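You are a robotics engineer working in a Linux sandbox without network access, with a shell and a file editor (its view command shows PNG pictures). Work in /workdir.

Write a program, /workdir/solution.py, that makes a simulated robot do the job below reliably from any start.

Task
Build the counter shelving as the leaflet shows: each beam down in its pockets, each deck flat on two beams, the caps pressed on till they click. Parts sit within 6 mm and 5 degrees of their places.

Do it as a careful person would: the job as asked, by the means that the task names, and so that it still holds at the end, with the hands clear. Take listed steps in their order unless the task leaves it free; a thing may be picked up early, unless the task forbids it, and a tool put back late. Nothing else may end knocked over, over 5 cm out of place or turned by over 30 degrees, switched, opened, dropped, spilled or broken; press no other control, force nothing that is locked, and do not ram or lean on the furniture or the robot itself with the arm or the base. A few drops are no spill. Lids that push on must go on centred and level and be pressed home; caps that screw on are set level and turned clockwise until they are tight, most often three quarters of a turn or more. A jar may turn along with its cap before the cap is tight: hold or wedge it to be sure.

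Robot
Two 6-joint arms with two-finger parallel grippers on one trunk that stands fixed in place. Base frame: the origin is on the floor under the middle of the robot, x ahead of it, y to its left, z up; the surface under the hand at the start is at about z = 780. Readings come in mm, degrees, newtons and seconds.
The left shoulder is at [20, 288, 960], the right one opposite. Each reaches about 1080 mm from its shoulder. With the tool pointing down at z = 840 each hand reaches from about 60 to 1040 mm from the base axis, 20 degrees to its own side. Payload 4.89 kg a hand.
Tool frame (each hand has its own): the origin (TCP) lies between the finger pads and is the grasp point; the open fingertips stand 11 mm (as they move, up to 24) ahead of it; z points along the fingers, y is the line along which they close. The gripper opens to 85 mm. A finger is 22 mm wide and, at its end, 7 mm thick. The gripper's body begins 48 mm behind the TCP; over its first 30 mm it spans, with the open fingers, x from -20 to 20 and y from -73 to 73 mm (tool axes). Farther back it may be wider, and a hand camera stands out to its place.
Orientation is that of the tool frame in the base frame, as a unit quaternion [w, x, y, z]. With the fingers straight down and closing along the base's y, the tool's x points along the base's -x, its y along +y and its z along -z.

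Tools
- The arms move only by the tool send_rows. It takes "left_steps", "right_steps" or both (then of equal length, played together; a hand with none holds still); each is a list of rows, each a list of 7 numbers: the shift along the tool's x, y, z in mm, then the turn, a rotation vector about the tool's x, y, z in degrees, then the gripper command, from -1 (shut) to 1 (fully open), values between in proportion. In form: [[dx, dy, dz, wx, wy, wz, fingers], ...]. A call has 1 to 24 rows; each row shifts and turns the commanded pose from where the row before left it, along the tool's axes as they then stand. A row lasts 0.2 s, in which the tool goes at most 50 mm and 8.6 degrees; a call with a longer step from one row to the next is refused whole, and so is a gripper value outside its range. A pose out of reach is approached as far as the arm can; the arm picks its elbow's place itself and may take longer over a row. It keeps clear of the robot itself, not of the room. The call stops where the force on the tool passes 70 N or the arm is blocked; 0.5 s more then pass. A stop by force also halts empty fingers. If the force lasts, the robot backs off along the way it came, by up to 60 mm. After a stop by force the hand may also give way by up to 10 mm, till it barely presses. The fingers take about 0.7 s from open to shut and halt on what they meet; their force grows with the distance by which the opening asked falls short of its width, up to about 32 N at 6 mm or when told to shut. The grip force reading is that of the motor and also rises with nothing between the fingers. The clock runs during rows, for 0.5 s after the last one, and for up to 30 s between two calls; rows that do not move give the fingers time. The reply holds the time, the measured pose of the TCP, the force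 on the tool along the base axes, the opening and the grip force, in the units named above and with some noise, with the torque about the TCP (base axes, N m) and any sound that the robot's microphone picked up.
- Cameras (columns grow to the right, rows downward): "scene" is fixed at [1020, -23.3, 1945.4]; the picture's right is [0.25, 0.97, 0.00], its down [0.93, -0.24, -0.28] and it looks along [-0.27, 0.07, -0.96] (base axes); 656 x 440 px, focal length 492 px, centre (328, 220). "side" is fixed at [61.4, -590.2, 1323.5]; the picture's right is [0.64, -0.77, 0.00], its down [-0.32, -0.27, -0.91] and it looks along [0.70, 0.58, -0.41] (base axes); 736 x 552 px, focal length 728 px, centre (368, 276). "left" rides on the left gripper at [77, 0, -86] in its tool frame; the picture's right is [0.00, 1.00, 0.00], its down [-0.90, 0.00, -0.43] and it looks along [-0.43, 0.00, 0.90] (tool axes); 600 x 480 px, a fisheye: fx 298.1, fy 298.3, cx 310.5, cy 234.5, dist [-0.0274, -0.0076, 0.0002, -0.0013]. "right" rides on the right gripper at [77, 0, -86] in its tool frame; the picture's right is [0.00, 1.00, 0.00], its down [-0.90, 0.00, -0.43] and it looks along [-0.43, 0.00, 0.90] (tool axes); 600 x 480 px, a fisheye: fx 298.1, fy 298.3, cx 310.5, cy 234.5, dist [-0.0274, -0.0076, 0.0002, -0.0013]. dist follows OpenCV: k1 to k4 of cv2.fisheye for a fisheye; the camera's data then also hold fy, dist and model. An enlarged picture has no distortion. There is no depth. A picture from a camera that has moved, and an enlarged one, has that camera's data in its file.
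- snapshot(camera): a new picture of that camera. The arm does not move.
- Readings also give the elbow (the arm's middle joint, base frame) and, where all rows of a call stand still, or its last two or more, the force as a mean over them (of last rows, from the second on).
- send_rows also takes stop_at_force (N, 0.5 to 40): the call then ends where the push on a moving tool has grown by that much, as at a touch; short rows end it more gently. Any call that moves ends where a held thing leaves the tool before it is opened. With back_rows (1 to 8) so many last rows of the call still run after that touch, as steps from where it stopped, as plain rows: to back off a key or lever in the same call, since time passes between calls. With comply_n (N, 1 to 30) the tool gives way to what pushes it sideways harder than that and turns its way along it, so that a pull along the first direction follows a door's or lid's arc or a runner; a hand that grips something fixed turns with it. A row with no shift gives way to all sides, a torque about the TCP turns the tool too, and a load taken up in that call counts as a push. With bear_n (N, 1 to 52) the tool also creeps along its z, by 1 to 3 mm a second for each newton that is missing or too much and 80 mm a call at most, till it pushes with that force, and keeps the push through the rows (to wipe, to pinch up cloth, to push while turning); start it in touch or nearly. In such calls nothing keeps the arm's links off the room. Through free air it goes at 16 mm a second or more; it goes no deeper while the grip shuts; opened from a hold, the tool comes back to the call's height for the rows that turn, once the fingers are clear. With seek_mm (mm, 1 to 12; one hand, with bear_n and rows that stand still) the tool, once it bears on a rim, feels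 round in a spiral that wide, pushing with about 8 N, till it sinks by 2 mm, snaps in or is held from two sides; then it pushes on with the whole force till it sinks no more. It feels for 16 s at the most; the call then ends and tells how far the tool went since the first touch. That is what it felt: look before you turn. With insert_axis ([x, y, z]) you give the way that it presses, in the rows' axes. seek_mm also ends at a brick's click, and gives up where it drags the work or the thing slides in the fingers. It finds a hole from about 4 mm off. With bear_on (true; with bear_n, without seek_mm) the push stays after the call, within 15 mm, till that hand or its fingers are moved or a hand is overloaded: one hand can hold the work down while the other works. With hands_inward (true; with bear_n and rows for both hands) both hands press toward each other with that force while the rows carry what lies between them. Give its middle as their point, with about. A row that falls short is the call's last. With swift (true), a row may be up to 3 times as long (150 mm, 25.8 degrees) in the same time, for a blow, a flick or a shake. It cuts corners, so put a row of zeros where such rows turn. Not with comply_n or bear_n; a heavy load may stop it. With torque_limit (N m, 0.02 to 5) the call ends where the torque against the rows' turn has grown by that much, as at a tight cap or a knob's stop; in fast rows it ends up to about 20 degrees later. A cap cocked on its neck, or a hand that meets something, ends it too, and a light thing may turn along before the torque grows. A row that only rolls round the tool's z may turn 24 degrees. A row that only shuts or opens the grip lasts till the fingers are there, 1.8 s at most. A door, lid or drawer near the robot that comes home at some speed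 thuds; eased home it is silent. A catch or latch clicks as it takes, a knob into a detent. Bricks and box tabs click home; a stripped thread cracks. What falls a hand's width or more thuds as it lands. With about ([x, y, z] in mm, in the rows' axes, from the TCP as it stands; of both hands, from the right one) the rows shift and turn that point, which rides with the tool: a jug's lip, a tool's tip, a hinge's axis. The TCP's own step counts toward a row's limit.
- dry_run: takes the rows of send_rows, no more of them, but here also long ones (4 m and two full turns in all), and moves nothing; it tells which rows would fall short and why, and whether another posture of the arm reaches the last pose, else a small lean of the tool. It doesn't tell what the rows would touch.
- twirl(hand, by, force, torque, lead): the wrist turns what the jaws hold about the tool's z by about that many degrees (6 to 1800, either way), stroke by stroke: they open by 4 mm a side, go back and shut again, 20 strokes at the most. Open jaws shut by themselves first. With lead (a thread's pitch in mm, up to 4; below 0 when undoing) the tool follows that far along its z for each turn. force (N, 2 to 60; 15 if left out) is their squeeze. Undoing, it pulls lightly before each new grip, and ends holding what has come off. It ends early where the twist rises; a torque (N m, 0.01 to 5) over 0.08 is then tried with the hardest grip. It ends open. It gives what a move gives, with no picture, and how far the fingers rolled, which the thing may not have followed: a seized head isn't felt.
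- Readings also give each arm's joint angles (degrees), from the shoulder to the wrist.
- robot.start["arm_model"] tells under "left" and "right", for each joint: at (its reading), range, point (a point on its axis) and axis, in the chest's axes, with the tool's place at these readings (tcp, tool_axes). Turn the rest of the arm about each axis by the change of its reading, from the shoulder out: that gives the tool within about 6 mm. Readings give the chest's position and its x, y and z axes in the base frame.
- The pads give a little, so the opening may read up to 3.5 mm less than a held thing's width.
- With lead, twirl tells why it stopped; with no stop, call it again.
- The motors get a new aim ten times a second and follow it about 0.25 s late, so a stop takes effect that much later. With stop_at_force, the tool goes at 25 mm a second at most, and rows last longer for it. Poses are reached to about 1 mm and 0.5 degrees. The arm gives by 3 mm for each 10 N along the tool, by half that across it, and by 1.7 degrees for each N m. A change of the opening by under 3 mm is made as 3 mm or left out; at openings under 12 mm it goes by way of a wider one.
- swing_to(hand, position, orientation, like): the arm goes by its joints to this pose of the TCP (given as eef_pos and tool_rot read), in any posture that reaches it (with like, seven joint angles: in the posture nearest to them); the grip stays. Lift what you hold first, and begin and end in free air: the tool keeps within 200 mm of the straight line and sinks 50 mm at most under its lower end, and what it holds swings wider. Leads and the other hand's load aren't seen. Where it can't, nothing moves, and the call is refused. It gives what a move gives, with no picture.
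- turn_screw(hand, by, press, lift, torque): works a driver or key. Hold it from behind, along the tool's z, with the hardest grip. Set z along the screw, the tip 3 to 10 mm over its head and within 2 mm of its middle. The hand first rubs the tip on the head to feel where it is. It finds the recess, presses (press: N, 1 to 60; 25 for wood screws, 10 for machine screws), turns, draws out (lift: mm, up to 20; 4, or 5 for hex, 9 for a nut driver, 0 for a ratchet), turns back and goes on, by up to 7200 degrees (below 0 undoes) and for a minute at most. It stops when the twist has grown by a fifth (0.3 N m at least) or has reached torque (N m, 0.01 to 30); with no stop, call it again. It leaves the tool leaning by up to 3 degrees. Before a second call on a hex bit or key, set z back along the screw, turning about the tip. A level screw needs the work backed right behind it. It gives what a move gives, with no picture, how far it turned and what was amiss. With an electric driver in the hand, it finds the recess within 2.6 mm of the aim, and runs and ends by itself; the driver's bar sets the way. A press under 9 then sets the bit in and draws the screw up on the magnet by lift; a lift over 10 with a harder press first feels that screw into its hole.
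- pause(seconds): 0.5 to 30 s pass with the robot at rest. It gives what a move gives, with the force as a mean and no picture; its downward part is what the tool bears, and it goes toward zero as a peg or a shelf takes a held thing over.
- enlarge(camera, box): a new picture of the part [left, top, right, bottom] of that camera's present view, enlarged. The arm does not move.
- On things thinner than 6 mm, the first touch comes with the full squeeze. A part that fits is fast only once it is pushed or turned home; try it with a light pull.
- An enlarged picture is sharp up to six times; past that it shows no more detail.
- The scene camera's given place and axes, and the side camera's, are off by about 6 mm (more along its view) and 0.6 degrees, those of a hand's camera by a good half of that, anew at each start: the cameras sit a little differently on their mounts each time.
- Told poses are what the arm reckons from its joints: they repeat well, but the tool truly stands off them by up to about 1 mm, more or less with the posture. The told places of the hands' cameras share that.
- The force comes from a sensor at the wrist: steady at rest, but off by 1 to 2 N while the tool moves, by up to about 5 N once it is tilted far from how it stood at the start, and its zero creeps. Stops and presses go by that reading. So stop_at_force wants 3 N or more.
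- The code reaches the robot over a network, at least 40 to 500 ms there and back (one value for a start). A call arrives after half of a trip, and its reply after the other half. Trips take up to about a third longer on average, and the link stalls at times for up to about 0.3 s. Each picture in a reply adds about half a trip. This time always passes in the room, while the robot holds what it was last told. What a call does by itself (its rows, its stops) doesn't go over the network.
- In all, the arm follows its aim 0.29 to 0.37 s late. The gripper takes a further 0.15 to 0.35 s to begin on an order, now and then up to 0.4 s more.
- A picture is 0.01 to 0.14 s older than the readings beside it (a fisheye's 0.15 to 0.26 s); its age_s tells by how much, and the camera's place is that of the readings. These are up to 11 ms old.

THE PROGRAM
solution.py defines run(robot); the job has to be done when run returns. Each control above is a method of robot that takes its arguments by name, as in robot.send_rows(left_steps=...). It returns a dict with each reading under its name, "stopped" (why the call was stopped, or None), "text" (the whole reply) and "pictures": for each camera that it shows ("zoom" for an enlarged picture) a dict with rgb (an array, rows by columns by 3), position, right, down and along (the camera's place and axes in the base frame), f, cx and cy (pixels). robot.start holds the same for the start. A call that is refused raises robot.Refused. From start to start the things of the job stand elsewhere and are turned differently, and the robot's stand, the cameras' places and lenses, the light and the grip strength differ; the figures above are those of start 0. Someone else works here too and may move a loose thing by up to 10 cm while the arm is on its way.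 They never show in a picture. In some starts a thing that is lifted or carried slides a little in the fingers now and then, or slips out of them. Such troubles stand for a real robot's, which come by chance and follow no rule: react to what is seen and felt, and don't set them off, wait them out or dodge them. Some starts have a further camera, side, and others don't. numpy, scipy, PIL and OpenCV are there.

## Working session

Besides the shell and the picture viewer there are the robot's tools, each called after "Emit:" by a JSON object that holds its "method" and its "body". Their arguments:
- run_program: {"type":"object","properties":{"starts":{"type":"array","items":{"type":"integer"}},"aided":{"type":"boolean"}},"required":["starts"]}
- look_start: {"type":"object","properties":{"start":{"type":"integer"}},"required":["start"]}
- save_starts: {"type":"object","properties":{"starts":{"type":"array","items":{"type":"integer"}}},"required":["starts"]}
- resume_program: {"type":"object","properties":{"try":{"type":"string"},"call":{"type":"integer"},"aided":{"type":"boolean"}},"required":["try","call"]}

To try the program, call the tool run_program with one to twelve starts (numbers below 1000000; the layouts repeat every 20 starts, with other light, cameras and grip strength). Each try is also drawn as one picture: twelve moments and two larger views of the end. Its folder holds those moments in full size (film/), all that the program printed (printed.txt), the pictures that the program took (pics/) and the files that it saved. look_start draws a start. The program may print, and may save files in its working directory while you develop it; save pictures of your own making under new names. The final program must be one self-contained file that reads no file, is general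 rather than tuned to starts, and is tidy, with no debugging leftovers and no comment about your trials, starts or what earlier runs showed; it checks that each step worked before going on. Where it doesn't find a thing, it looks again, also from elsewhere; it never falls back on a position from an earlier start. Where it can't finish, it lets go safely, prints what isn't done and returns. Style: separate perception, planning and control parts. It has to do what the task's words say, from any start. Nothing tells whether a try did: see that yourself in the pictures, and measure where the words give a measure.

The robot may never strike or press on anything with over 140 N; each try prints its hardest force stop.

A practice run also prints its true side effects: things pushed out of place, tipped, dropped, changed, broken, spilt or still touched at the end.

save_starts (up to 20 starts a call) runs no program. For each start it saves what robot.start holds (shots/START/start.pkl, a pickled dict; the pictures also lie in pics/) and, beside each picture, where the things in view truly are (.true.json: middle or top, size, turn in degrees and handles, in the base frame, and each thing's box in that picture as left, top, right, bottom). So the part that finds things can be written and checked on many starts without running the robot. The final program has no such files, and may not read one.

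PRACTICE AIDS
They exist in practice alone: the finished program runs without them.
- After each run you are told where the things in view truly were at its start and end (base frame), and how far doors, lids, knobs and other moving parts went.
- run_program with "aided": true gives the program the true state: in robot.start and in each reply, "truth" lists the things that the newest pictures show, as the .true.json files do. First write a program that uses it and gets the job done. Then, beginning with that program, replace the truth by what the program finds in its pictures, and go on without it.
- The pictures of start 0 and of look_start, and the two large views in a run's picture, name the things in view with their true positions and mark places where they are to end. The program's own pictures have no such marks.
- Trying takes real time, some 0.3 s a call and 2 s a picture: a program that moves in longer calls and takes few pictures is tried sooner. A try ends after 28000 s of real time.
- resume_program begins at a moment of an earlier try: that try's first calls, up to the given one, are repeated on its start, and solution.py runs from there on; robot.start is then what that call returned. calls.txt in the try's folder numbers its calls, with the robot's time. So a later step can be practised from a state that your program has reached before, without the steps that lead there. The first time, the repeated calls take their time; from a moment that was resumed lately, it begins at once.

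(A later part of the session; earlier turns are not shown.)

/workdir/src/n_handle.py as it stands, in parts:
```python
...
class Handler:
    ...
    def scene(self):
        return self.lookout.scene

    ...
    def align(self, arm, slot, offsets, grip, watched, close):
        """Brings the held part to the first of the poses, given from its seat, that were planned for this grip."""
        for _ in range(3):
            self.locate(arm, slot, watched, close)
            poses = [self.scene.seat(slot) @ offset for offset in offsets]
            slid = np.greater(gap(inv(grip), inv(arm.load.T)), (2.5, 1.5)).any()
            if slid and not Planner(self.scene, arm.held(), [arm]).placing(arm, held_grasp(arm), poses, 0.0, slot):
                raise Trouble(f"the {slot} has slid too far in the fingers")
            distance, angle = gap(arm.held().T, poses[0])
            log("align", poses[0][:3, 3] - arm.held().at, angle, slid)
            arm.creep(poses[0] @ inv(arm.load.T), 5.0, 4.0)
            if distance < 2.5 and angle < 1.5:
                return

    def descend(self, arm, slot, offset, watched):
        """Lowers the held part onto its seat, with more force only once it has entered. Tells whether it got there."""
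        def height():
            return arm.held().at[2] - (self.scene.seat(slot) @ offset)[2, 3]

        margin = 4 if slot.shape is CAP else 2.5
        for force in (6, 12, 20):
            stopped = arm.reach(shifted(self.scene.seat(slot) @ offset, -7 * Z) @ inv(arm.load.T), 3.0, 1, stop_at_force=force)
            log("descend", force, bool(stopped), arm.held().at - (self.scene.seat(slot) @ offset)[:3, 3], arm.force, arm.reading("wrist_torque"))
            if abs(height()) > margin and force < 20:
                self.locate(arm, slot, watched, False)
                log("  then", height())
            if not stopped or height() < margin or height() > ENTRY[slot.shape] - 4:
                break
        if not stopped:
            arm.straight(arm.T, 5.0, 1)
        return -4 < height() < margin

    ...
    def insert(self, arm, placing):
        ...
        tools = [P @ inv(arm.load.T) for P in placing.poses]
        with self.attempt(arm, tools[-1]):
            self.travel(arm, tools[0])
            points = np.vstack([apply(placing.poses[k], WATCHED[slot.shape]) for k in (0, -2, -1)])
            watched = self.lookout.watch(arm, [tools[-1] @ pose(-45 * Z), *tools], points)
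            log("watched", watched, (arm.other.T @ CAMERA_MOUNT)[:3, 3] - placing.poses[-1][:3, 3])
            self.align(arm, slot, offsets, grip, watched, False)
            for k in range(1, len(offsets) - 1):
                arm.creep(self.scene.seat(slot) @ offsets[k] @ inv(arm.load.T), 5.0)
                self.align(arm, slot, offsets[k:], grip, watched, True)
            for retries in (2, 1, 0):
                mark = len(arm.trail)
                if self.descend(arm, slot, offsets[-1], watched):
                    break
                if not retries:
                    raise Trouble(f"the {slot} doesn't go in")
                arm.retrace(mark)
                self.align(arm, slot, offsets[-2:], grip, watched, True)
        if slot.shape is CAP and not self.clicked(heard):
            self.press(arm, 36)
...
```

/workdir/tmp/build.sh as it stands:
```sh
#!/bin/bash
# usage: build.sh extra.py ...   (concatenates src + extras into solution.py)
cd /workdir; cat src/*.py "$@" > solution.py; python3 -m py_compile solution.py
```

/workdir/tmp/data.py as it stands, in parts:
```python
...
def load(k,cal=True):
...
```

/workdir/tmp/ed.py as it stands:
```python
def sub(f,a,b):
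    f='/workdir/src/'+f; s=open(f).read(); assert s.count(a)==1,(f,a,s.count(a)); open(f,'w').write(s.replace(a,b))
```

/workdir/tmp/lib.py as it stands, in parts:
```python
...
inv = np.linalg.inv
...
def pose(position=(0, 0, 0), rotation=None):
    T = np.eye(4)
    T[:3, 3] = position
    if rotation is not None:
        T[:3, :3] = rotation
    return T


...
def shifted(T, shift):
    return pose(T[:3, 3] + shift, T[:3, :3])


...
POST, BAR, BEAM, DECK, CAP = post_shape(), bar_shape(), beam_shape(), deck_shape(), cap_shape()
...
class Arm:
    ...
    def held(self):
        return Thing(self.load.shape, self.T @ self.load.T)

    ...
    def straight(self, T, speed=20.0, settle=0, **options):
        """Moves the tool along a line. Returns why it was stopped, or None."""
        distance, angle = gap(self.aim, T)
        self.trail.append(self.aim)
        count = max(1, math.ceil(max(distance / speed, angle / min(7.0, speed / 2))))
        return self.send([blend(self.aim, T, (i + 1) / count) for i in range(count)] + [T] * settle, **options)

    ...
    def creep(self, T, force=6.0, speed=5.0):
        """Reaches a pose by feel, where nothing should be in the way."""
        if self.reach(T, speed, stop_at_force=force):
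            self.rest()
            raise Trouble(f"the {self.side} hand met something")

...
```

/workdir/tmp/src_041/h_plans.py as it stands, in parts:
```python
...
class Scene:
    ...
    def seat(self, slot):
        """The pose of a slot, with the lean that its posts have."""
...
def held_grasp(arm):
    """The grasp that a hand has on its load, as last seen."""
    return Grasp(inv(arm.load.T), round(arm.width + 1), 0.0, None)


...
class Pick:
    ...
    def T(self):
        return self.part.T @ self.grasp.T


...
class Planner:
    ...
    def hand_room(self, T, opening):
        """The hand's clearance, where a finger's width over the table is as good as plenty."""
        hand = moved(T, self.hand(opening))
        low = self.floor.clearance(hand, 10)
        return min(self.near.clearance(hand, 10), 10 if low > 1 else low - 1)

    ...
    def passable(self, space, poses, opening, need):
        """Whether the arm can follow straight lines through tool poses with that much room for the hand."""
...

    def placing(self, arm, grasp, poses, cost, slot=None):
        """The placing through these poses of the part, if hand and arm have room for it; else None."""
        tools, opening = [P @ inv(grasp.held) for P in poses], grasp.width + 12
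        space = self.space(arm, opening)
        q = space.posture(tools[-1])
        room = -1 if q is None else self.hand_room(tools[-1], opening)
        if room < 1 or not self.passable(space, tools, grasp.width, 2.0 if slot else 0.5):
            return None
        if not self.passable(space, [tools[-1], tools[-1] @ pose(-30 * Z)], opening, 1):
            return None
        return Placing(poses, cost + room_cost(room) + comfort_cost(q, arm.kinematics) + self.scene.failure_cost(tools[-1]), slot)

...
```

```bash
cd /workdir/tmp; cat > e.py <<'E'
from ed import sub
sub('n_handle.py','''                arm.creep(self.scene.seat(slot) @ offsets[k] @ inv(arm.load.T), 5.0)
                self.align''','''                arm.creep(self.scene.seat(slot) @ offsets[k] @ inv(arm.load.T), 5.0)
                if slot.shape is BEAM and k == len(offsets) - 2:
                    self.free_posts(arm)
                self.align''')
sub('n_handle.py','''    def descend(self''','''    def free_posts(self, arm):
        """Eases a beam lengthwise both ways, so that a post which it has caught and pushed along can spring back."""
        middle, along = arm.aim, arm.held().T[:3, 0]
        for shift in (3.5, -3.5, 0.0):
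            arm.straight(shifted(middle, shift * along), 3.5, 2, stop_at_force=4)

    def descend(self''')
sub('n_handle.py','held_grasp(arm), poses, 0.0, slot):','held_grasp(arm), poses, 0.0, slot, 2.5):')
sub('h_plans.py','''    def placing(self, arm, grasp, poses, cost, slot=None):
        """The placing through these poses of the part, if hand and arm have room for it; else None."""''','''    def placing(self, arm, grasp, poses, cost, slot=None, leeway=0.0):
        """The placing through these poses of the part, if hand and arm have room for it, less a leeway; else None."""''')
sub('h_plans.py','''        room = -1 if q is None else self.hand_room(tools[-1], opening)
        if room < 1 or not self.passable(space, tools, grasp.width, 2.0 if slot else 0.5):
            return None
        if not self.passable(space, [tools[-1], tools[-1] @ pose(-30 * Z)], opening, 1):''','''        room = -1 if q is None else self.hand_room(tools[-1], opening) + leeway
        if room < 1 or not self.passable(space, tools, grasp.width, (2.0 if slot else 0.5) - leeway):
            return None
        if not self.passable(space, [tools[-1], tools[-1] @ pose(-30 * Z)], opening, 1 - leeway):''')
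E
python3 e.py; cd ..; for r in runs/0{28,29,30,41}_*; do grep -v -e '  post' -e shelving $r/log.txt | grep -B3 -e 'hand met something' -e 'slid too far' | cut -c1-140 | sed "s|^|${r#runs/} |"; done | grep -v -e '--$' | head -90
```

```text
028_start114 c253 p84 t628 load 2 True 0.84 140.6 [-0.62 0.91 0.84 -0.16 -0.32 -0.08]
028_start114 c253 p84 t628 align [-0.44 -0.58 -0.57] 0.42 False
028_start114 c259 p87 t640 load 3 True 0.80 144.9 [0.54 0.02 -2.83 0.76 -1.70 -0.03]
028_start114 c261 p87 t651 TROUBLE the rear beam of level 1 has slid too far in the fingers
028_start118 c182 p66 t415 INSERT rear beam of level 1 2.13
028_start118 c185 p66 t427 watched True [-267.0 0.84 238.9]
028_start118 c187 p68 t427 load 2 True 0.79 132.1 [-0.38 -0.62 -2.63 0.02 1.99 0.09]
028_start118 c187 p68 t427 TROUBLE the rear beam of level 1 has slid too far in the fingers
028_start118 c279 p102 t678 load 3 True 0.79 141.2 [-0.42 0.25 0.33 0.36 0.06 0.05]
028_start118 c279 p102 t678 align [0.02 -0.87 0.03] 0.34 False
028_start118 c284 p105 t682 load 3 True 0.78 163.0 [-0.13 0.16 -0.47 0.31 -0.02 -0.12]
028_start118 c288 p105 t695 TROUBLE the rear beam of level 1 has slid too far in the fingers
029_start110 c208 p74 t506 INSERT rear beam of level 1 1.46
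029_start110 c211 p74 t519 watched True [-265.6 -1.27 238.5]
029_start110 c213 p76 t519 load 2 True 0.84 155.2 [-2.22 0.42 -4.43 -0.27 -3.16 -0.03]
029_start110 c213 p76 t519 TROUBLE the rear beam of level 1 has slid too far in the fingers
030_start105 c109 p41 t271 glance 0.71 105.7 [-0.30 -0.71 -0.15] 0.30
030_start105 c111 p41 t276 approach None [0.48 0.34 -0.47 0.29 0.14 -0.11] [0.80 -0.30 -1.00]
030_start105 c112 p41 t278 shut 22.1 20 [-3.50 0.10 0.80] 36.9
030_start105 c117 p41 t287 TROUBLE the right hand met something
030_start105 c170 p64 t401 glance 0.73 118.3 [0.12 0.11 0.05] 0.11
030_start105 c172 p64 t406 approach None [0.65 -0.01 -0.58 0.01 -0.28 0.14] [0.60 -1.40 -0.30]
030_start105 c173 p64 t408 shut 22.5 20 [-4.80 -0.90 1.00] 36.8
030_start105 c179 p64 t419 TROUBLE the right hand met something
030_start105 c462 p148 t1142 glance 0.77 112.3 [0.01 -0.59 -0.48] 0.12
030_start105 c464 p148 t1147 approach None [-0.60 0.50 0.34 0.10 0.28 -0.32] [0.50 -0.40 -0.20]
030_start105 c465 p148 t1149 shut 19.9 20 [-2.70 -0.40 -0.40] 36.5
030_start105 c470 p148 t1158 TROUBLE the right hand met something
030_start105 c514 p160 t1272 glance 0.69 105.4 [-0.10 -0.40 -0.37] 0.36
030_start105 c516 p160 t1277 approach None [-0.01 0.56 -0.66 0.17 -0.12 0.17] [0.70 0.20 1.00]
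030_start105 c517 p160 t1279 shut 22.1 20 [-4.60 1.00 2.90] 36.9
030_start105 c522 p160 t1288 TROUBLE the right hand met something
030_start105 c586 p178 t1468 glance 0.77 107.6 [0.49 -0.57 -0.55] 0.10
030_start105 c588 p178 t1473 approach None [-0.12 0.12 -0.32 -0.46 -0.06 0.30] [1.00 -0.20 -0.60]
030_start105 c589 p178 t1474 shut 19.9 20 [-2.10 -0.20 -0.70] 36.4
030_start105 c594 p178 t1484 TROUBLE the right hand met something
030_start105 c639 p190 t1596 glance 0.77 127.1 [-0.02 -0.11 -0.04] 0.34
030_start105 c641 p190 t1600 approach None [0.93 -0.35 -0.18 -0.01 -0.05 0.15] [0.20 -1.40 -1.30]
030_start105 c642 p190 t1602 shut 19.9 20 [-2.10 -1.30 -1.50] 36.6
030_start105 c648 p190 t1613 TROUBLE the right hand met something
030_start105 c692 p202 t1721 glance 0.77 112.0 [0.13 -0.04 -0.30] 0.11
030_start105 c694 p202 t1726 approach None [0.18 0.07 0.14 0.21 -0.02 -0.05] [1.10 -0.50 -0.70]
030_start105 c695 p202 t1728 shut 19.9 20 [-0.10 -0.40 -0.90] 36.7
030_start105 c700 p202 t1737 TROUBLE the right hand met something
030_start105 c715 p208 t1776 glance 0.76 125.4 [0.10 0.38 0.37] 0.26
030_start105 c717 p208 t1781 approach None [0.16 -0.38 0.23 -0.01 0.11 0.16] [0.70 -2.10 -1.00]
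030_start105 c718 p208 t1782 shut 19.9 20 [-3.00 -2.50 0.10] 36.9
030_start105 c724 p208 t1793 TROUBLE the right hand met something
030_start106 c253 p94 t541 INSERT front beam of level 1 1.04
030_start106 c256 p94 t552 watched True [-234.2 142.5 171.5]
030_start106 c258 p96 t552 load 2 True 0.86 142.1 [-2.19 -0.98 -4.08 0.38 -2.28 -0.23]
030_start106 c258 p96 t552 TROUBLE the front beam of level 1 has slid too far in the fingers
030_start106 c296 p111 t631 load 3 True 0.70 134.2 [-0.33 -0.26 -0.75 -0.48 -0.42 0.02]
030_start106 c296 p111 t631 align [-0.64 0.45 0.94] 0.81 True
030_start106 c301 p114 t635 load 3 True 0.77 146.4 [0.39 -0.24 0.02 -0.68 -0.06 -0.13]
030_start106 c306 p114 t648 TROUBLE the front beam of level 1 has slid too far in the fingers
030_start109 c297 p112 t663 load 3 True 0.79 157.1 [0.70 0.02 -0.84 -0.23 0.12 0.12]
030_start109 c297 p112 t663 align [0.66 1.80 -0.37] 0.28 True
030_start109 c302 p115 t667 load 3 True 0.64 134.8 [-1.21 0.17 1.29 0.27 -1.47 -0.11]
030_start109 c305 p115 t680 TROUBLE the front beam of level 1 has slid too far in the fingers
030_start109 c325 p120 t733 INSERT front beam of level 1 0.00
030_start109 c327 p120 t743 watched True [-242.8 0.11 240.3]
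030_start109 c329 p122 t743 load 2 True 0.83 179.2 [2.61 0.99 -1.58 0.40 -0.22 -0.08]
030_start109 c329 p122 t743 TROUBLE the front beam of level 1 has slid too far in the fingers
030_start137 c415 p128 t1031 align [-0.20 -0.89 -0.43] 0.87 True
030_start137 c420 p131 t1036 load 3 True 0.81 167.3 [-1.75 0.16 0.50 -0.50 0.12 0.01]
030_start137 c420 p131 t1036 align [-0.37 2.00 0.36] 0.84 True
030_start137 c428 p131 t1056 TROUBLE the right hand met something
041_start135 c237 p85 t562 load 3 True 0.75 139.6 [-0.14 -0.01 0.23 0.04 -0.03 -0.05]
041_start135 c237 p85 t562 align [0.41 -0.17 -0.11] 0.29 True
041_start135 c242 p88 t567 load 3 True 0.74 132.7 [-1.75 -0.11 -0.55 0.03 -0.02 0.03]
041_start135 c246 p88 t582 TROUBLE the rear beam of level 1 has slid too far in the fingers
041_start135 c280 p100 t683 load 3 True 0.78 144.4 [-0.34 0.10 0.35 -0.33 0.03 -0.07]
041_start135 c280 p100 t683 align [-0.48 -2.35 0.56] 0.61 True
041_start135 c285 p103 t689 load 3 True 0.80 153.2 [-1.27 -0.25 -0.52 -0.33 0.14 -0.07]
041_start135 c288 p103 t702 TROUBLE the rear beam of level 1 has slid too far in the fingers
```

```bash
cd /workdir; tmp/build.sh tmp/dev.py; cp -r src tmp/src_042
```

```text
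(no output)
```

Emit:
{"method": "run_program", "body": {"starts": [159,147,141,123,125,155]}}

```text
start 159: the program ran to its end; ended at 674 s after 291 calls; force stops 0; side effects: none; picture: runs/042_start159/film.png
truly, at the start (base frame, mm): shelving post middle [856.0, -157.0, 811.0], turned -156.0 degrees; shelving post middle [765.0, -250.0, 816.0], turned 179.0 degrees; shelving post middle [859.0, -264.0, 913.0], turned 96.0 degrees; shelving beam middle [780.0, -280.0, 799.0], turned -90.0 degrees; shelving beam middle [747.0, -280.0, 799.0], turned -90.0 degrees; shelving beam middle [715.0, -280.0, 799.0], turned -90.0 degrees; shelving beam middle [682.0, -280.0, 799.0], turned -90.0 degrees; shelving beam middle [649.0, -280.0, 799.0], turned -90.0 degrees; shelving beam middle [615.0, -280.0, 799.0], turned -90.0 degrees; shelving deck middle [657.0, 407.0, 806.0], turned 92.0 degrees; shelving deck middle [759.0, 376.0, 806.0], turned -90.0 degrees; shelving deck middle [949.0, 380.0, 805.0], turned 98.0 degrees; post cap middle [578.0, 234.0, 790.0], turned 105.0 degrees; post cap middle [697.0, 232.0, 797.0], turned -90.0 degrees; post cap middle [634.0, -132.0, 797.0], turned -90.0 degrees; post cap middle [699.0, -132.0, 797.0], turned -90.0 degrees
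truly, at the end (base frame, mm): shelving post middle [698.0, -60.0, 921.0], turned 90.0 degrees; shelving post middle [617.0, 160.0, 921.0], turned 90.0 degrees; shelving post middle [697.0, 160.0, 921.0], turned 90.0 degrees; shelving beam middle [780.0, -280.0, 799.0], turned -90.0 degrees; shelving beam middle [747.0, -280.0, 799.0], turned -90.0 degrees; shelving beam middle [715.0, -280.0, 799.0], turned -90.0 degrees; shelving beam middle [682.0, -280.0, 799.0], turned -90.0 degrees; shelving beam middle [649.0, -280.0, 799.0], turned -90.0 degrees; shelving beam middle [615.0, -280.0, 799.0], turned -90.0 degrees; shelving deck middle [657.0, 407.0, 806.0], turned 92.0 degrees; shelving deck middle [759.0, 376.0, 806.0], turned -90.0 degrees; shelving deck middle [950.0, 380.0, 805.0], turned 98.0 degrees; post cap middle [578.0, 234.0, 790.0], turned 105.0 degrees; post cap middle [697.0, 232.0, 797.0], turned -90.0 degrees; post cap middle [634.0, -132.0, 797.0], turned -90.0 degrees; post cap middle [699.0, -132.0, 797.0], turned -90.0 degrees
Not done: front right post, rear beam of level 1, front beam of level 1, deck of level 1, rear beam of level 2, front beam of level 2, deck of level 2, rear beam of level 3, front beam of level 3, deck of level 3, rear left cap, rear right cap, front left cap, front right cap

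start 147: the program ran to its end; ended at 1815 s after 804 calls; force stops 0; side effects: none; picture: runs/042_start147/film.png
truly, at the start (base frame, mm): shelving post middle [1096.0, -337.0, 787.0], turned -160.0 degrees; shelving post middle [1074.0, -169.0, 787.0], turned 128.0 degrees; shelving post middle [1010.0, 46.0, 787.0], turned 153.0 degrees; shelving post middle [872.0, -181.0, 825.0], turned -146.0 degrees; shelving beam middle [776.0, -229.0, 801.0], turned -90.0 degrees; shelving beam middle [742.0, -230.0, 799.0], turned -90.0 degrees; shelving beam middle [710.0, -230.0, 801.0], turned -90.0 degrees; shelving beam middle [575.0, -193.0, 791.0], turned 90.0 degrees; shelving beam middle [648.0, -230.0, 799.0], turned -90.0 degrees; shelving beam middle [615.0, -230.0, 799.0], turned -90.0 degrees; shelving deck middle [648.0, 425.0, 806.0], turned -90.0 degrees; shelving deck middle [767.0, 425.0, 806.0], turned -90.0 degrees; shelving deck middle [888.0, 441.0, 806.0], turned 99.0 degrees; post cap middle [574.0, 276.0, 790.0], turned 125.0 degrees; post cap middle [688.0, 308.0, 797.0], turned -76.0 degrees; post cap middle [635.0, -82.0, 797.0], turned -90.0 degrees
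truly, at the end (base frame, mm): shelving post middle [617.0, 210.0, 921.0], turned -90.0 degrees; shelving post middle [699.0, -9.0, 921.0], turned 90.0 degrees; shelving post middle [619.0, -10.0, 921.0], turned 91.0 degrees; shelving post middle [698.0, 210.0, 921.0], turned 90.0 degrees; shelving beam middle [699.0, 101.0, 1019.0], turned -90.0 degrees; shelving beam middle [618.0, 98.0, 1019.0], turned 90.0 degrees; shelving beam middle [618.0, 101.0, 944.0], turned -90.0 degrees; shelving beam middle [698.0, 100.0, 869.0], turned 90.0 degrees; shelving beam middle [698.0, 101.0, 944.0], turned -89.0 degrees; shelving beam middle [618.0, 100.0, 869.0], turned 90.0 degrees; shelving deck middle [660.0, 100.0, 1042.0], turned -90.0 degrees; shelving deck middle [659.0, 101.0, 967.0], turned -89.0 degrees; shelving deck middle [659.0, 100.0, 892.0], turned 90.0 degrees; post cap middle [619.0, -10.0, 1043.0], turned -89.0 degrees; post cap middle [698.0, 210.0, 1043.0], turned -89.0 degrees; post cap middle [699.0, -9.0, 1043.0], turned -90.0 degrees
The shelving is built.

start 141: the program ran to its end; ended at 1733 s after 768 calls; force stops 0; side effects: none; picture: runs/042_start141/film.png
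truly, at the start (base frame, mm): shelving post middle [766.0, -180.0, 816.0], turned 43.0 degrees; shelving post middle [1010.0, -114.0, 787.0], turned -175.0 degrees; shelving post middle [964.0, -235.0, 790.0], turned 173.0 degrees; shelving post middle [856.0, -545.0, 802.0], turned 77.0 degrees; shelving beam middle [780.0, -280.0, 799.0], turned -90.0 degrees; shelving beam middle [747.0, -280.0, 799.0], turned -90.0 degrees; shelving beam middle [714.0, -280.0, 799.0], turned -90.0 degrees; shelving beam middle [681.0, -280.0, 799.0], turned -90.0 degrees; shelving beam middle [648.0, -280.0, 799.0], turned -90.0 degrees; shelving beam middle [598.0, -319.0, 799.0], turned -81.0 degrees; shelving deck middle [623.0, 366.0, 806.0], turned 88.0 degrees; shelving deck middle [761.0, 376.0, 806.0], turned -90.0 degrees; shelving deck middle [889.0, 386.0, 806.0], turned -114.0 degrees; post cap middle [583.0, 212.0, 793.0], turned 6.0 degrees; post cap middle [687.0, 253.0, 797.0], turned -152.0 degrees; post cap middle [634.0, -132.0, 797.0], turned -90.0 degrees
truly, at the end (base frame, mm): shelving post middle [694.0, 162.0, 921.0], turned -88.0 degrees; shelving post middle [620.0, -60.0, 921.0], turned 92.0 degrees; shelving post middle [701.0, -58.0, 921.0], turned 92.0 degrees; shelving post middle [614.0, 160.0, 921.0], turned -88.0 degrees; shelving beam middle [617.0, 50.0, 869.0], turned -88.0 degrees; shelving beam middle [698.0, 53.0, 944.0], turned -88.0 degrees; shelving beam middle [617.0, 50.0, 1019.0], turned -88.0 degrees; shelving beam middle [617.0, 50.0, 944.0], turned -88.0 degrees; shelving beam middle [698.0, 51.0, 1019.0], turned -88.0 degrees; shelving beam middle [697.0, 54.0, 869.0], turned -88.0 degrees; shelving deck middle [658.0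, 51.0, 1042.0], turned 92.0 degrees; shelving deck middle [658.0, 51.0, 967.0], turned -88.0 degrees; shelving deck middle [658.0, 51.0, 892.0], turned -88.0 degrees; post cap middle [620.0, -60.0, 1043.0], turned 91.0 degrees; post cap middle [694.0, 162.0, 1043.0], turned -89.0 degrees; post cap middle [701.0, -57.0, 1043.0], turned -88.0 degrees
The shelving is built.

start 123: the program ran to its end; ended at 2287 s after 897 calls; force stops 0; side effects: none; picture: runs/042_start123/film.png
truly, at the start (base frame, mm): shelving post middle [1002.0, -123.0, 787.0], turned 17.0 degrees; shelving post middle [959.0, -197.0, 790.0], turned -177.0 degrees; shelving post middle [900.0, -268.0, 825.0], turned 96.0 degrees; shelving post middle [894.0, -333.0, 913.0], turned 173.0 degrees; shelving beam middle [781.0, -230.0, 799.0], turned -90.0 degrees; shelving beam middle [747.0, -230.0, 799.0], turned -90.0 degrees; shelving beam middle [715.0, -230.0, 799.0], turned -90.0 degrees; shelving beam middle [682.0, -230.0, 799.0], turned -90.0 degrees; shelving beam middle [578.0, -218.0, 791.0], turned -86.0 degrees; shelving beam middle [616.0, -230.0, 799.0], turned -90.0 degrees; shelving deck middle [638.0, 520.0, 803.0], turned -96.0 degrees; shelving deck middle [762.0, 425.0, 806.0], turned -90.0 degrees; shelving deck middle [962.0, 453.0, 803.0], turned -169.0 degrees; post cap middle [586.0, 374.0, 794.0], turned -1.0 degrees; post cap middle [605.0, 291.0, 797.0], turned -7.0 degrees; post cap middle [635.0, -82.0, 797.0], turned -90.0 degrees
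truly, at the end (base frame, mm): shelving post middle [615.0, -10.0, 921.0], turned 90.0 degrees; shelving post middle [615.0, 209.0, 921.0], turned 90.0 degrees; shelving post middle [694.0, -11.0, 921.0], turned -90.0 degrees; shelving post middle [695.0, 209.0, 921.0], turned 90.0 degrees; shelving beam middle [615.0, 100.0, 1019.0], turned 90.0 degrees; shelving beam middle [615.0, 100.0, 869.0], turned 90.0 degrees; shelving beam middle [695.0, 100.0, 944.0], turned 90.0 degrees; shelving beam middle [615.0, 98.0, 944.0], turned -90.0 degrees; shelving beam middle [695.0, 100.0, 869.0], turned -90.0 degrees; shelving beam middle [695.0, 100.0, 1019.0], turned 90.0 degrees; shelving deck middle [656.0, 99.0, 892.0], turned -90.0 degrees; shelving deck middle [656.0, 99.0, 967.0], turned -90.0 degrees; shelving deck middle [655.0, 100.0, 1042.0], turned -90.0 degrees; post cap middle [695.0, 209.0, 1043.0], turned 90.0 degrees; post cap middle [615.0, -10.0, 1043.0], turned -91.0 degrees; post cap middle [615.0, 208.0, 1043.0], turned -90.0 degrees
The shelving is built.

start 125: the program ran to its end; ended at 1983 s after 835 calls; force stops 0; side effects: none; picture: runs/042_start125/film.png
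truly, at the start (base frame, mm): shelving post middle [855.0, -207.0, 913.0], turned -53.0 degrees; shelving post middle [972.0, -381.0, 787.0], turned 8.0 degrees; shelving post middle [865.0, -397.0, 798.0], turned -2.0 degrees; shelving post middle [978.0, -168.0, 789.0], turned 28.0 degrees; shelving beam middle [780.0, -280.0, 799.0], turned -90.0 degrees; shelving beam middle [747.0, -280.0, 799.0], turned -90.0 degrees; shelving beam middle [714.0, -280.0, 799.0], turned -90.0 degrees; shelving beam middle [681.0, -280.0, 799.0], turned -90.0 degrees; shelving beam middle [648.0, -280.0, 799.0], turned -90.0 degrees; shelving beam middle [615.0, -280.0, 799.0], turned -90.0 degrees; shelving deck middle [626.0, 381.0, 806.0], turned -78.0 degrees; shelving deck middle [765.0, 375.0, 806.0], turned -90.0 degrees; shelving deck middle [958.0, 402.0, 803.0], turned -7.0 degrees; post cap middle [606.0, 224.0, 797.0], turned -3.0 degrees; post cap middle [700.0, 232.0, 797.0], turned -90.0 degrees; post cap middle [635.0, -132.0, 797.0], turned -90.0 degrees
truly, at the end (base frame, mm): shelving post middle [702.0, 153.0, 921.0], turned -91.0 degrees; shelving post middle [622.0, 155.0, 921.0], turned 89.0 degrees; shelving post middle [617.0, -64.0, 921.0], turned 89.0 degrees; shelving post middle [698.0, -66.0, 921.0], turned 88.0 degrees; shelving beam middle [700.0, 43.0, 944.0], turned -91.0 degrees; shelving beam middle [620.0, 46.0, 944.0], turned -91.0 degrees; shelving beam middle [620.0, 46.0, 869.0], turned 89.0 degrees; shelving beam middle [620.0, 46.0, 1019.0], turned -91.0 degrees; shelving beam middle [700.0, 44.0, 1019.0], turned 89.0 degrees; shelving beam middle [700.0, 45.0, 869.0], turned 89.0 degrees; shelving deck middle [660.0, 44.0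, 967.0], turned -91.0 degrees; shelving deck middle [660.0, 44.0, 892.0], turned -91.0 degrees; shelving deck middle [660.0, 44.0, 1042.0], turned -91.0 degrees; post cap middle [617.0, -64.0, 1043.0], turned -91.0 degrees; post cap middle [622.0, 155.0, 1043.0], turned -91.0 degrees; post cap middle [698.0, -66.0, 1043.0], turned -92.0 degrees
The shelving is built.

start 155: the program ran to its end; ended at 1584 s after 765 calls; force stops 0; side effects: none; picture: runs/042_start155/film.png
truly, at the start (base frame, mm): shelving post middle [864.0, -224.0, 792.0], turned 61.0 degrees; shelving post middle [812.0, -410.0, 824.0], turned 45.0 degrees; shelving post middle [713.0, -409.0, 817.0], turned 67.0 degrees; shelving post middle [1003.0, -198.0, 787.0], turned -3.0 degrees; shelving beam middle [780.0, -380.0, 799.0], turned -90.0 degrees; shelving beam middle [747.0, -380.0, 799.0], turned -90.0 degrees; shelving beam middle [714.0, -380.0, 799.0], turned -90.0 degrees; shelving beam middle [681.0, -380.0, 799.0], turned -90.0 degrees; shelving beam middle [648.0, -380.0, 799.0], turned -90.0 degrees; shelving beam middle [615.0, -380.0, 799.0], turned -90.0 degrees; shelving deck middle [646.0, 275.0, 806.0], turned -90.0 degrees; shelving deck middle [767.0, 368.0, 803.0], turned -78.0 degrees; shelving deck middle [949.0, 282.0, 803.0], turned -28.0 degrees; post cap middle [633.0, 132.0, 797.0], turned -90.0 degrees; post cap middle [671.0, 144.0, 797.0], turned -47.0 degrees; post cap middle [634.0, -232.0, 797.0], turned -90.0 degrees
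truly, at the end (base frame, mm): shelving post middle [697.0, 59.0, 921.0], turned -90.0 degrees; shelving post middle [697.0, -160.0, 921.0], turned -90.0 degrees; shelving post middle [617.0, 59.0, 921.0], turned -90.0 degrees; shelving post middle [617.0, -160.0, 921.0], turned 90.0 degrees; shelving beam middle [617.0, -50.0, 944.0], turned -90.0 degrees; shelving beam middle [697.0, -49.0, 869.0], turned 90.0 degrees; shelving beam middle [697.0, -49.0, 1019.0], turned -90.0 degrees; shelving beam middle [617.0, -51.0, 869.0], turned -90.0 degrees; shelving beam middle [697.0, -50.0, 944.0], turned -90.0 degrees; shelving beam middle [617.0, -51.0, 1019.0], turned -90.0 degrees; shelving deck middle [657.0, -51.0, 967.0], turned -90.0 degrees; shelving deck middle [657.0, -51.0, 892.0], turned -90.0 degrees; shelving deck middle [658.0, -50.0, 1042.0], turned -90.0 degrees; post cap middle [617.0, 58.0, 1043.0], turned 90.0 degrees; post cap middle [616.0, -160.0, 1043.0], turned -90.0 degrees; post cap middle [697.0, -160.0, 1043.0], turned -91.0 degrees
The shelving is built.
```

```bash
cd /workdir; grep -v -e '  post' -e shelving -e align -e 'load ' -e descend -e 'beam \[\]' runs/042_start159/log.txt | cut -c1-170 | awk 'NR<10 || NR>30' | head -80; for s in 147 141 123 125 155; do echo == $s; grep -e TROUBLE -e LOST runs/042_start$s/log.txt | cut -c1-110; grep CHECKP runs/042_start$s/log.txt | tail -1; done
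```

```text
c36 p16 t59 found post 3
c36 p16 t59 found beam 6
c36 p16 t59 found deck 3
c36 p16 t59 found cap 4
c36 p16 t59 peek [1020.6 60.3 796.0] 24
c45 p19 t116 found post [[[975.6 15.6 787.5] 0.55]]
c45 p19 t116 CHECKPOINT built 0 real 299 cpu 80 MB 652
c50 p21 t157 inspect post [858.9 -264.3 912.9] [0.56 0.55 0.36] [[0.37 0.29] [0.38 0.32] [12.8 178.0]]
c50 p21 t157 MOVE Pick post [859.0 -264.6 912.8 -0.09 -0.14 96.2] right 3.66 [-16.6 0.00 16.4 0.00 132.0 0.00]
c115 p45 t291 MOVE Pick post [764.5 -249.7 815.7 0.86 126.8 126.7] right 14.4 [0.00 21.6 2.21 90.7 90.7 -52.4]
c118 p46 t296 glance 0.75 106.9 [0.30 0.12 -0.16] 0.14
c120 p46 t301 approach None [-0.48 0.14 0.50 -0.12 -0.07 0.04] [-0.50 -0.70 0.80]
c121 p46 t302 shut 20.0 20 [-1.10 -0.80 0.50] 34.2
c122 p46 t306 lifted 20.0 [-0.30 -0.70 -1.70]
c123 p47 t306 INSERT front left post 0.00
c126 p47 t319 watched True [-0.74 254.4 135.0]
c139 p54 t332 SEATED front left post 0.82 159.4 [-0.08 -0.08 0.29 -0.01 -0.02 0.04]
c139 p54 t332 CHECKPOINT built 3 real 600 cpu 111 MB 652
c146 p56 t369 inspect post [975.6 15.6 787.5] [0.62 0.65 0.63] [[2.44 0.67] [6.39 0.84] [6.75 0.90]]
c146 p56 t369 CHECKPOINT built 3 real 660 cpu 129 MB 652
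c146 p56 t369 HOOK PICK None
c181 p72 t435 found beam [[[780.6 -280.0 798.0] 0.40]]
c181 p72 t435 CHECKPOINT built 3 real 745 cpu 142 MB 652
c181 p72 t435 HOOK PICK None
c217 p88 t510 CHECKPOINT built 3 real 836 cpu 155 MB 652
c217 p88 t510 HOOK PICK None
c253 p104 t584 CHECKPOINT built 3 real 931 cpu 169 MB 652
c253 p104 t584 HOOK PICK None
c289 p120 t659 CHECKPOINT built 3 real 1023 cpu 182 MB 652
== 147
c220 p69 t621 TROUBLE a post has moved
c801 p292 t1803 CHECKPOINT built 17 real 3178 cpu 482 MB 664
== 141
c618 p227 t1426 TROUBLE the fingers didn't shut on a cap
c766 p278 t1724 CHECKPOINT built 17 real 2703 cpu 359 MB 658
== 123
c58 p24 t172 TROUBLE the fingers met something on the way to a post
c78 p30 t234 TROUBLE the fingers didn't shut on a post
c95 p36 t291 TROUBLE the fingers met something on the way to a post
c264 p99 t738 TROUBLE the right hand met something
c895 p333 t2277 CHECKPOINT built 17 real 3348 cpu 436 MB 659
== 125
c833 p274 t1974 CHECKPOINT built 17 real 3662 cpu 375 MB 657
== 155
c390 p142 t859 LOST [613.8 -386.6 853.0]
c396 p145 t873 TROUBLE a part has slipped out of the right hand
c763 p280 t1574 CHECKPOINT built 17 real 2576 cpu 297 MB 657
```

```bash
cd /workdir; ls; wc -l src/*.py; cat tmp/build.sh; cat tmp/dev.py; cat tmp/e42.py; cat tmp/w17.py
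```

```text
__pycache__
pics
runs
shots
solution.py
src
start0
tmp
    74 src/a_geometry.py
    66 src/b_kinematics.py
   358 src/c_shapes.py
   114 src/d_camera.py
   186 src/e_fit.py
   416 src/f_find.py
   151 src/g_paths.py
   414 src/h_plans.py
   286 src/h_shifts.py
    77 src/i_views.py
   208 src/k_arm.py
   297 src/m_watch.py
   304 src/n_handle.py
   171 src/p_job.py
  3122 total
#!/bin/bash
# usage: build.sh extra.py ...   (concatenates src + extras into solution.py)
cd /workdir; cat src/*.py "$@" > solution.py; python3 -m py_compile solution.py


import pickle, os, time
LOG = []
def _fmt(v):
    if isinstance(v, np.ndarray) and v.ndim == 0: v = float(v)
    if isinstance(v, np.ndarray) and v.shape == (4, 4): return _fmt(np.r_[v[:3, 3], turn_of(v[:3, :3])])
    if isinstance(v, (np.ndarray, list, tuple)): return '[' + ' '.join(_fmt(x) for x in v) + ']'
    if isinstance(v, (float, np.floating)): return f'{v:.2f}' if abs(v) < 10 else f'{v:.1f}'
    return str(v)
RIG = []
def log(*a):
    with open('log.txt', 'a') as f:
        f.write((f'c{RIG[0].ncall} p{RIG[0].npic} t{RIG[0].reply["time_s"]:.0f} ' if RIG else '') + ' '.join(_fmt(x) for x in a) + '\n')
_init, _call, _pic = Rig.__init__, Rig.call, Rig.picture
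def _i(s, robot):
    s.ncall = s.npic = 0
    _init(s, robot); RIG[:] = [s]
def _c(s, control, **k):
    s.ncall += 1; r = _call(s, control, **k)
    extra = [l[:130] for l in r['text'].split('\n') if not l.startswith(('time_s', 'left', 'right', 'chest')) and 'as much as was asked' not in l]
    if extra: log('   reply', extra, [k for k in r if not k.startswith(('time_s', 'left', 'right', 'chest', 'stopped', 'text', 'pictures'))])
    return r
def _p(s, name, crop):
    s.ncall += 1; s.npic += 1; v = _pic(s, name, crop)
    pickle.dump((name, v.opening, [b.T for b in v.blockers], [a.width for a in s.arms.values()], JOB and JOB[0].scene and brief(JOB[0])), open(f'v{s.npic:03d}.pkl', 'wb'))
    return v
JOB = []
def brief(job):
    sc = job.scene
    return {'things': [t and (t.shape.kind, t.T) for t in [sc.tray, sc.stand, sc.base] + sc.loose], 'built': [((s.shape.kind, s.i, s.j, s.level), t.T) for s, t in sc.built.items()],
            'held': [(a.load.shape.kind, a.held().T) for a in job.arms if a.load]}
_jinit = Job.__init__
def _j(s, rig): _jinit(s, rig); JOB[:] = [s]
Job.__init__ = _j
Rig.__init__, Rig.call, Rig.picture = _i, _c, _p
SHAPES = {s.kind: s for s in (POST, BEAM, DECK, CAP, BASE, TRAY, STAND)}
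def dump(rig, scene, name='state.pkl', clutter=False):
    pickle.dump({'cams': {n: (c.correction, c.table_tone) for n, c in rig.cameras.items()},
                 'things': [t and (t.shape.kind, t.T) for t in [scene.tray, scene.stand, scene.base] + scene.loose],
                 'built': [((s.shape.kind, s.i, s.j, s.level), t.T) for s, t in scene.built.items()],
                 'clutter': scene.clutter.distance.astype(np.float16) if clutter else None}, open(name, 'wb'))
def restore(rig, name, first=None):
    d = pickle.load(open(name, 'rb'))
    for n, (c, t) in d['cams'].items():
        if rig and n in rig.cameras: rig.cameras[n].correction, rig.cameras[n].table_tone = c, t
    th = [t and Thing(SHAPES[t[0]], t[1]) for t in d['things']]
    sc = Scene(*th[:3]); sc.loose = th[3:]
    for t in sc.loose:
        if t.shape is BEAM and t.T[2, 2] < -0.7: pass
    sc.clutter = Clutter.__new__(Clutter)
    sc.clutter.distance = (pickle.load(open(first, 'rb')) if first else d)['clutter'].astype(np.float32); sc.clutter.taken = sc.clutter.distance < 0; sc.clutter.leave_out(sc.things())
    sc.built = {Slot(SHAPES[k], i, j, l): Thing(SHAPES[k], T) for (k, i, j, l), T in d['built']}
    for t in sc.things(): t.T = pose(t.at, Rotation.from_matrix(t.T[:3, :3]).as_matrix())
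    return sc
def resumed(robot, name):
    import json
    first = pickle.load(open('/workdir/shots/0/start.pkl', 'rb')); d = '/workdir/runs/' + name + '/pics/000_'; d = d if os.path.exists(d + 'left.json') else sorted(__import__('glob').glob('/workdir/runs/*_' + name.split('_')[1] + '/pics/000_left.json'))[-1][:-9]
    st = dict(robot.pause(seconds=0.5)); st['arm_model'] = robot.start.get('arm_model', first['arm_model'])
    st['pictures'] = {n: dict(json.load(open(d + n + '.json')), rgb=cv2.imread(d + n + '.png')) for n in ('left', 'right', 'scene')}
    robot.start = st
    return Rig(robot)
def checkpoint(job):
    if not job.scene or any(a.load for a in job.arms): return
    n = len(job.scene.built); dump(job.rig, job.scene, f'state_c{job.rig.ncall}.pkl', True); log('CHECKPOINT built', n, 'real', round(time.time() - T0), 'cpu', round(time.process_time()), 'MB', __import__('resource').getrusage(0).ru_maxrss // 1024)
T0 = time.time()
def resume_job(robot, name, call):
    job = Job(resumed(robot, name)); job.lookout.scene = restore(job.rig, f'/workdir/runs/{name}/state_c{call}.pkl'); job.rig.ncall = call + 1; return job
def run(robot):
    job = resume_job(robot, '030_start105', 99)
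    for _ in range(8):
        try: job.move()
        except Trouble as t: log('TROUBLE', t); job.inspected = []
        checkpoint(job)
        if sum(s.shape is POST for s in job.scene.built) == 4: break
    job.wind_up()
from replay import *
import lib
run,call,at,az={'7':('030_start107',184,(1010,46,787),63),'19':('030_start119',138,(976,20,787),96)}[sys.argv[1]]
sc,cams=state(run,call); p=Thing(POST,pose(at,rot(Z,az)@LYING_POST)); sc.loose=[t for t in sc.loose if t.shape is not POST]+[p]
for k in range(7):
    t0=time.time(); m=next_move(sc,ARMS,[p]); how='plain'
    if not m:
        d=DragPlanner(sc,p,ARMS).drag(True); m=d and d[1]; how='fine'
    if not m: print('none'); break
    if isinstance(m,Pick): print('pick',m.cost,time.time()-t0); break
    T=m.tools[0]; tip=apply(T,FINGERTIP_CORNERS); tip=tip[tip[:,2].argmin()]
    print(how,m.arm.side,'pressed',m.pressed,'tip in part',apply(inv(p.T),tip).round(),'z',T[:3,2].round(2),'way',(m.tools[-1][:3,3]-T[:3,3]).round(),'room',DragPlanner(sc,p,ARMS).hand_room(T,0),'q',m.arm.kinematics.posture(T).round(),'->',say(Thing(POST,m.end)),round(time.time()-t0),flush=True)
    p.T=m.end; sc.drag_goals[p]=m.goals
```

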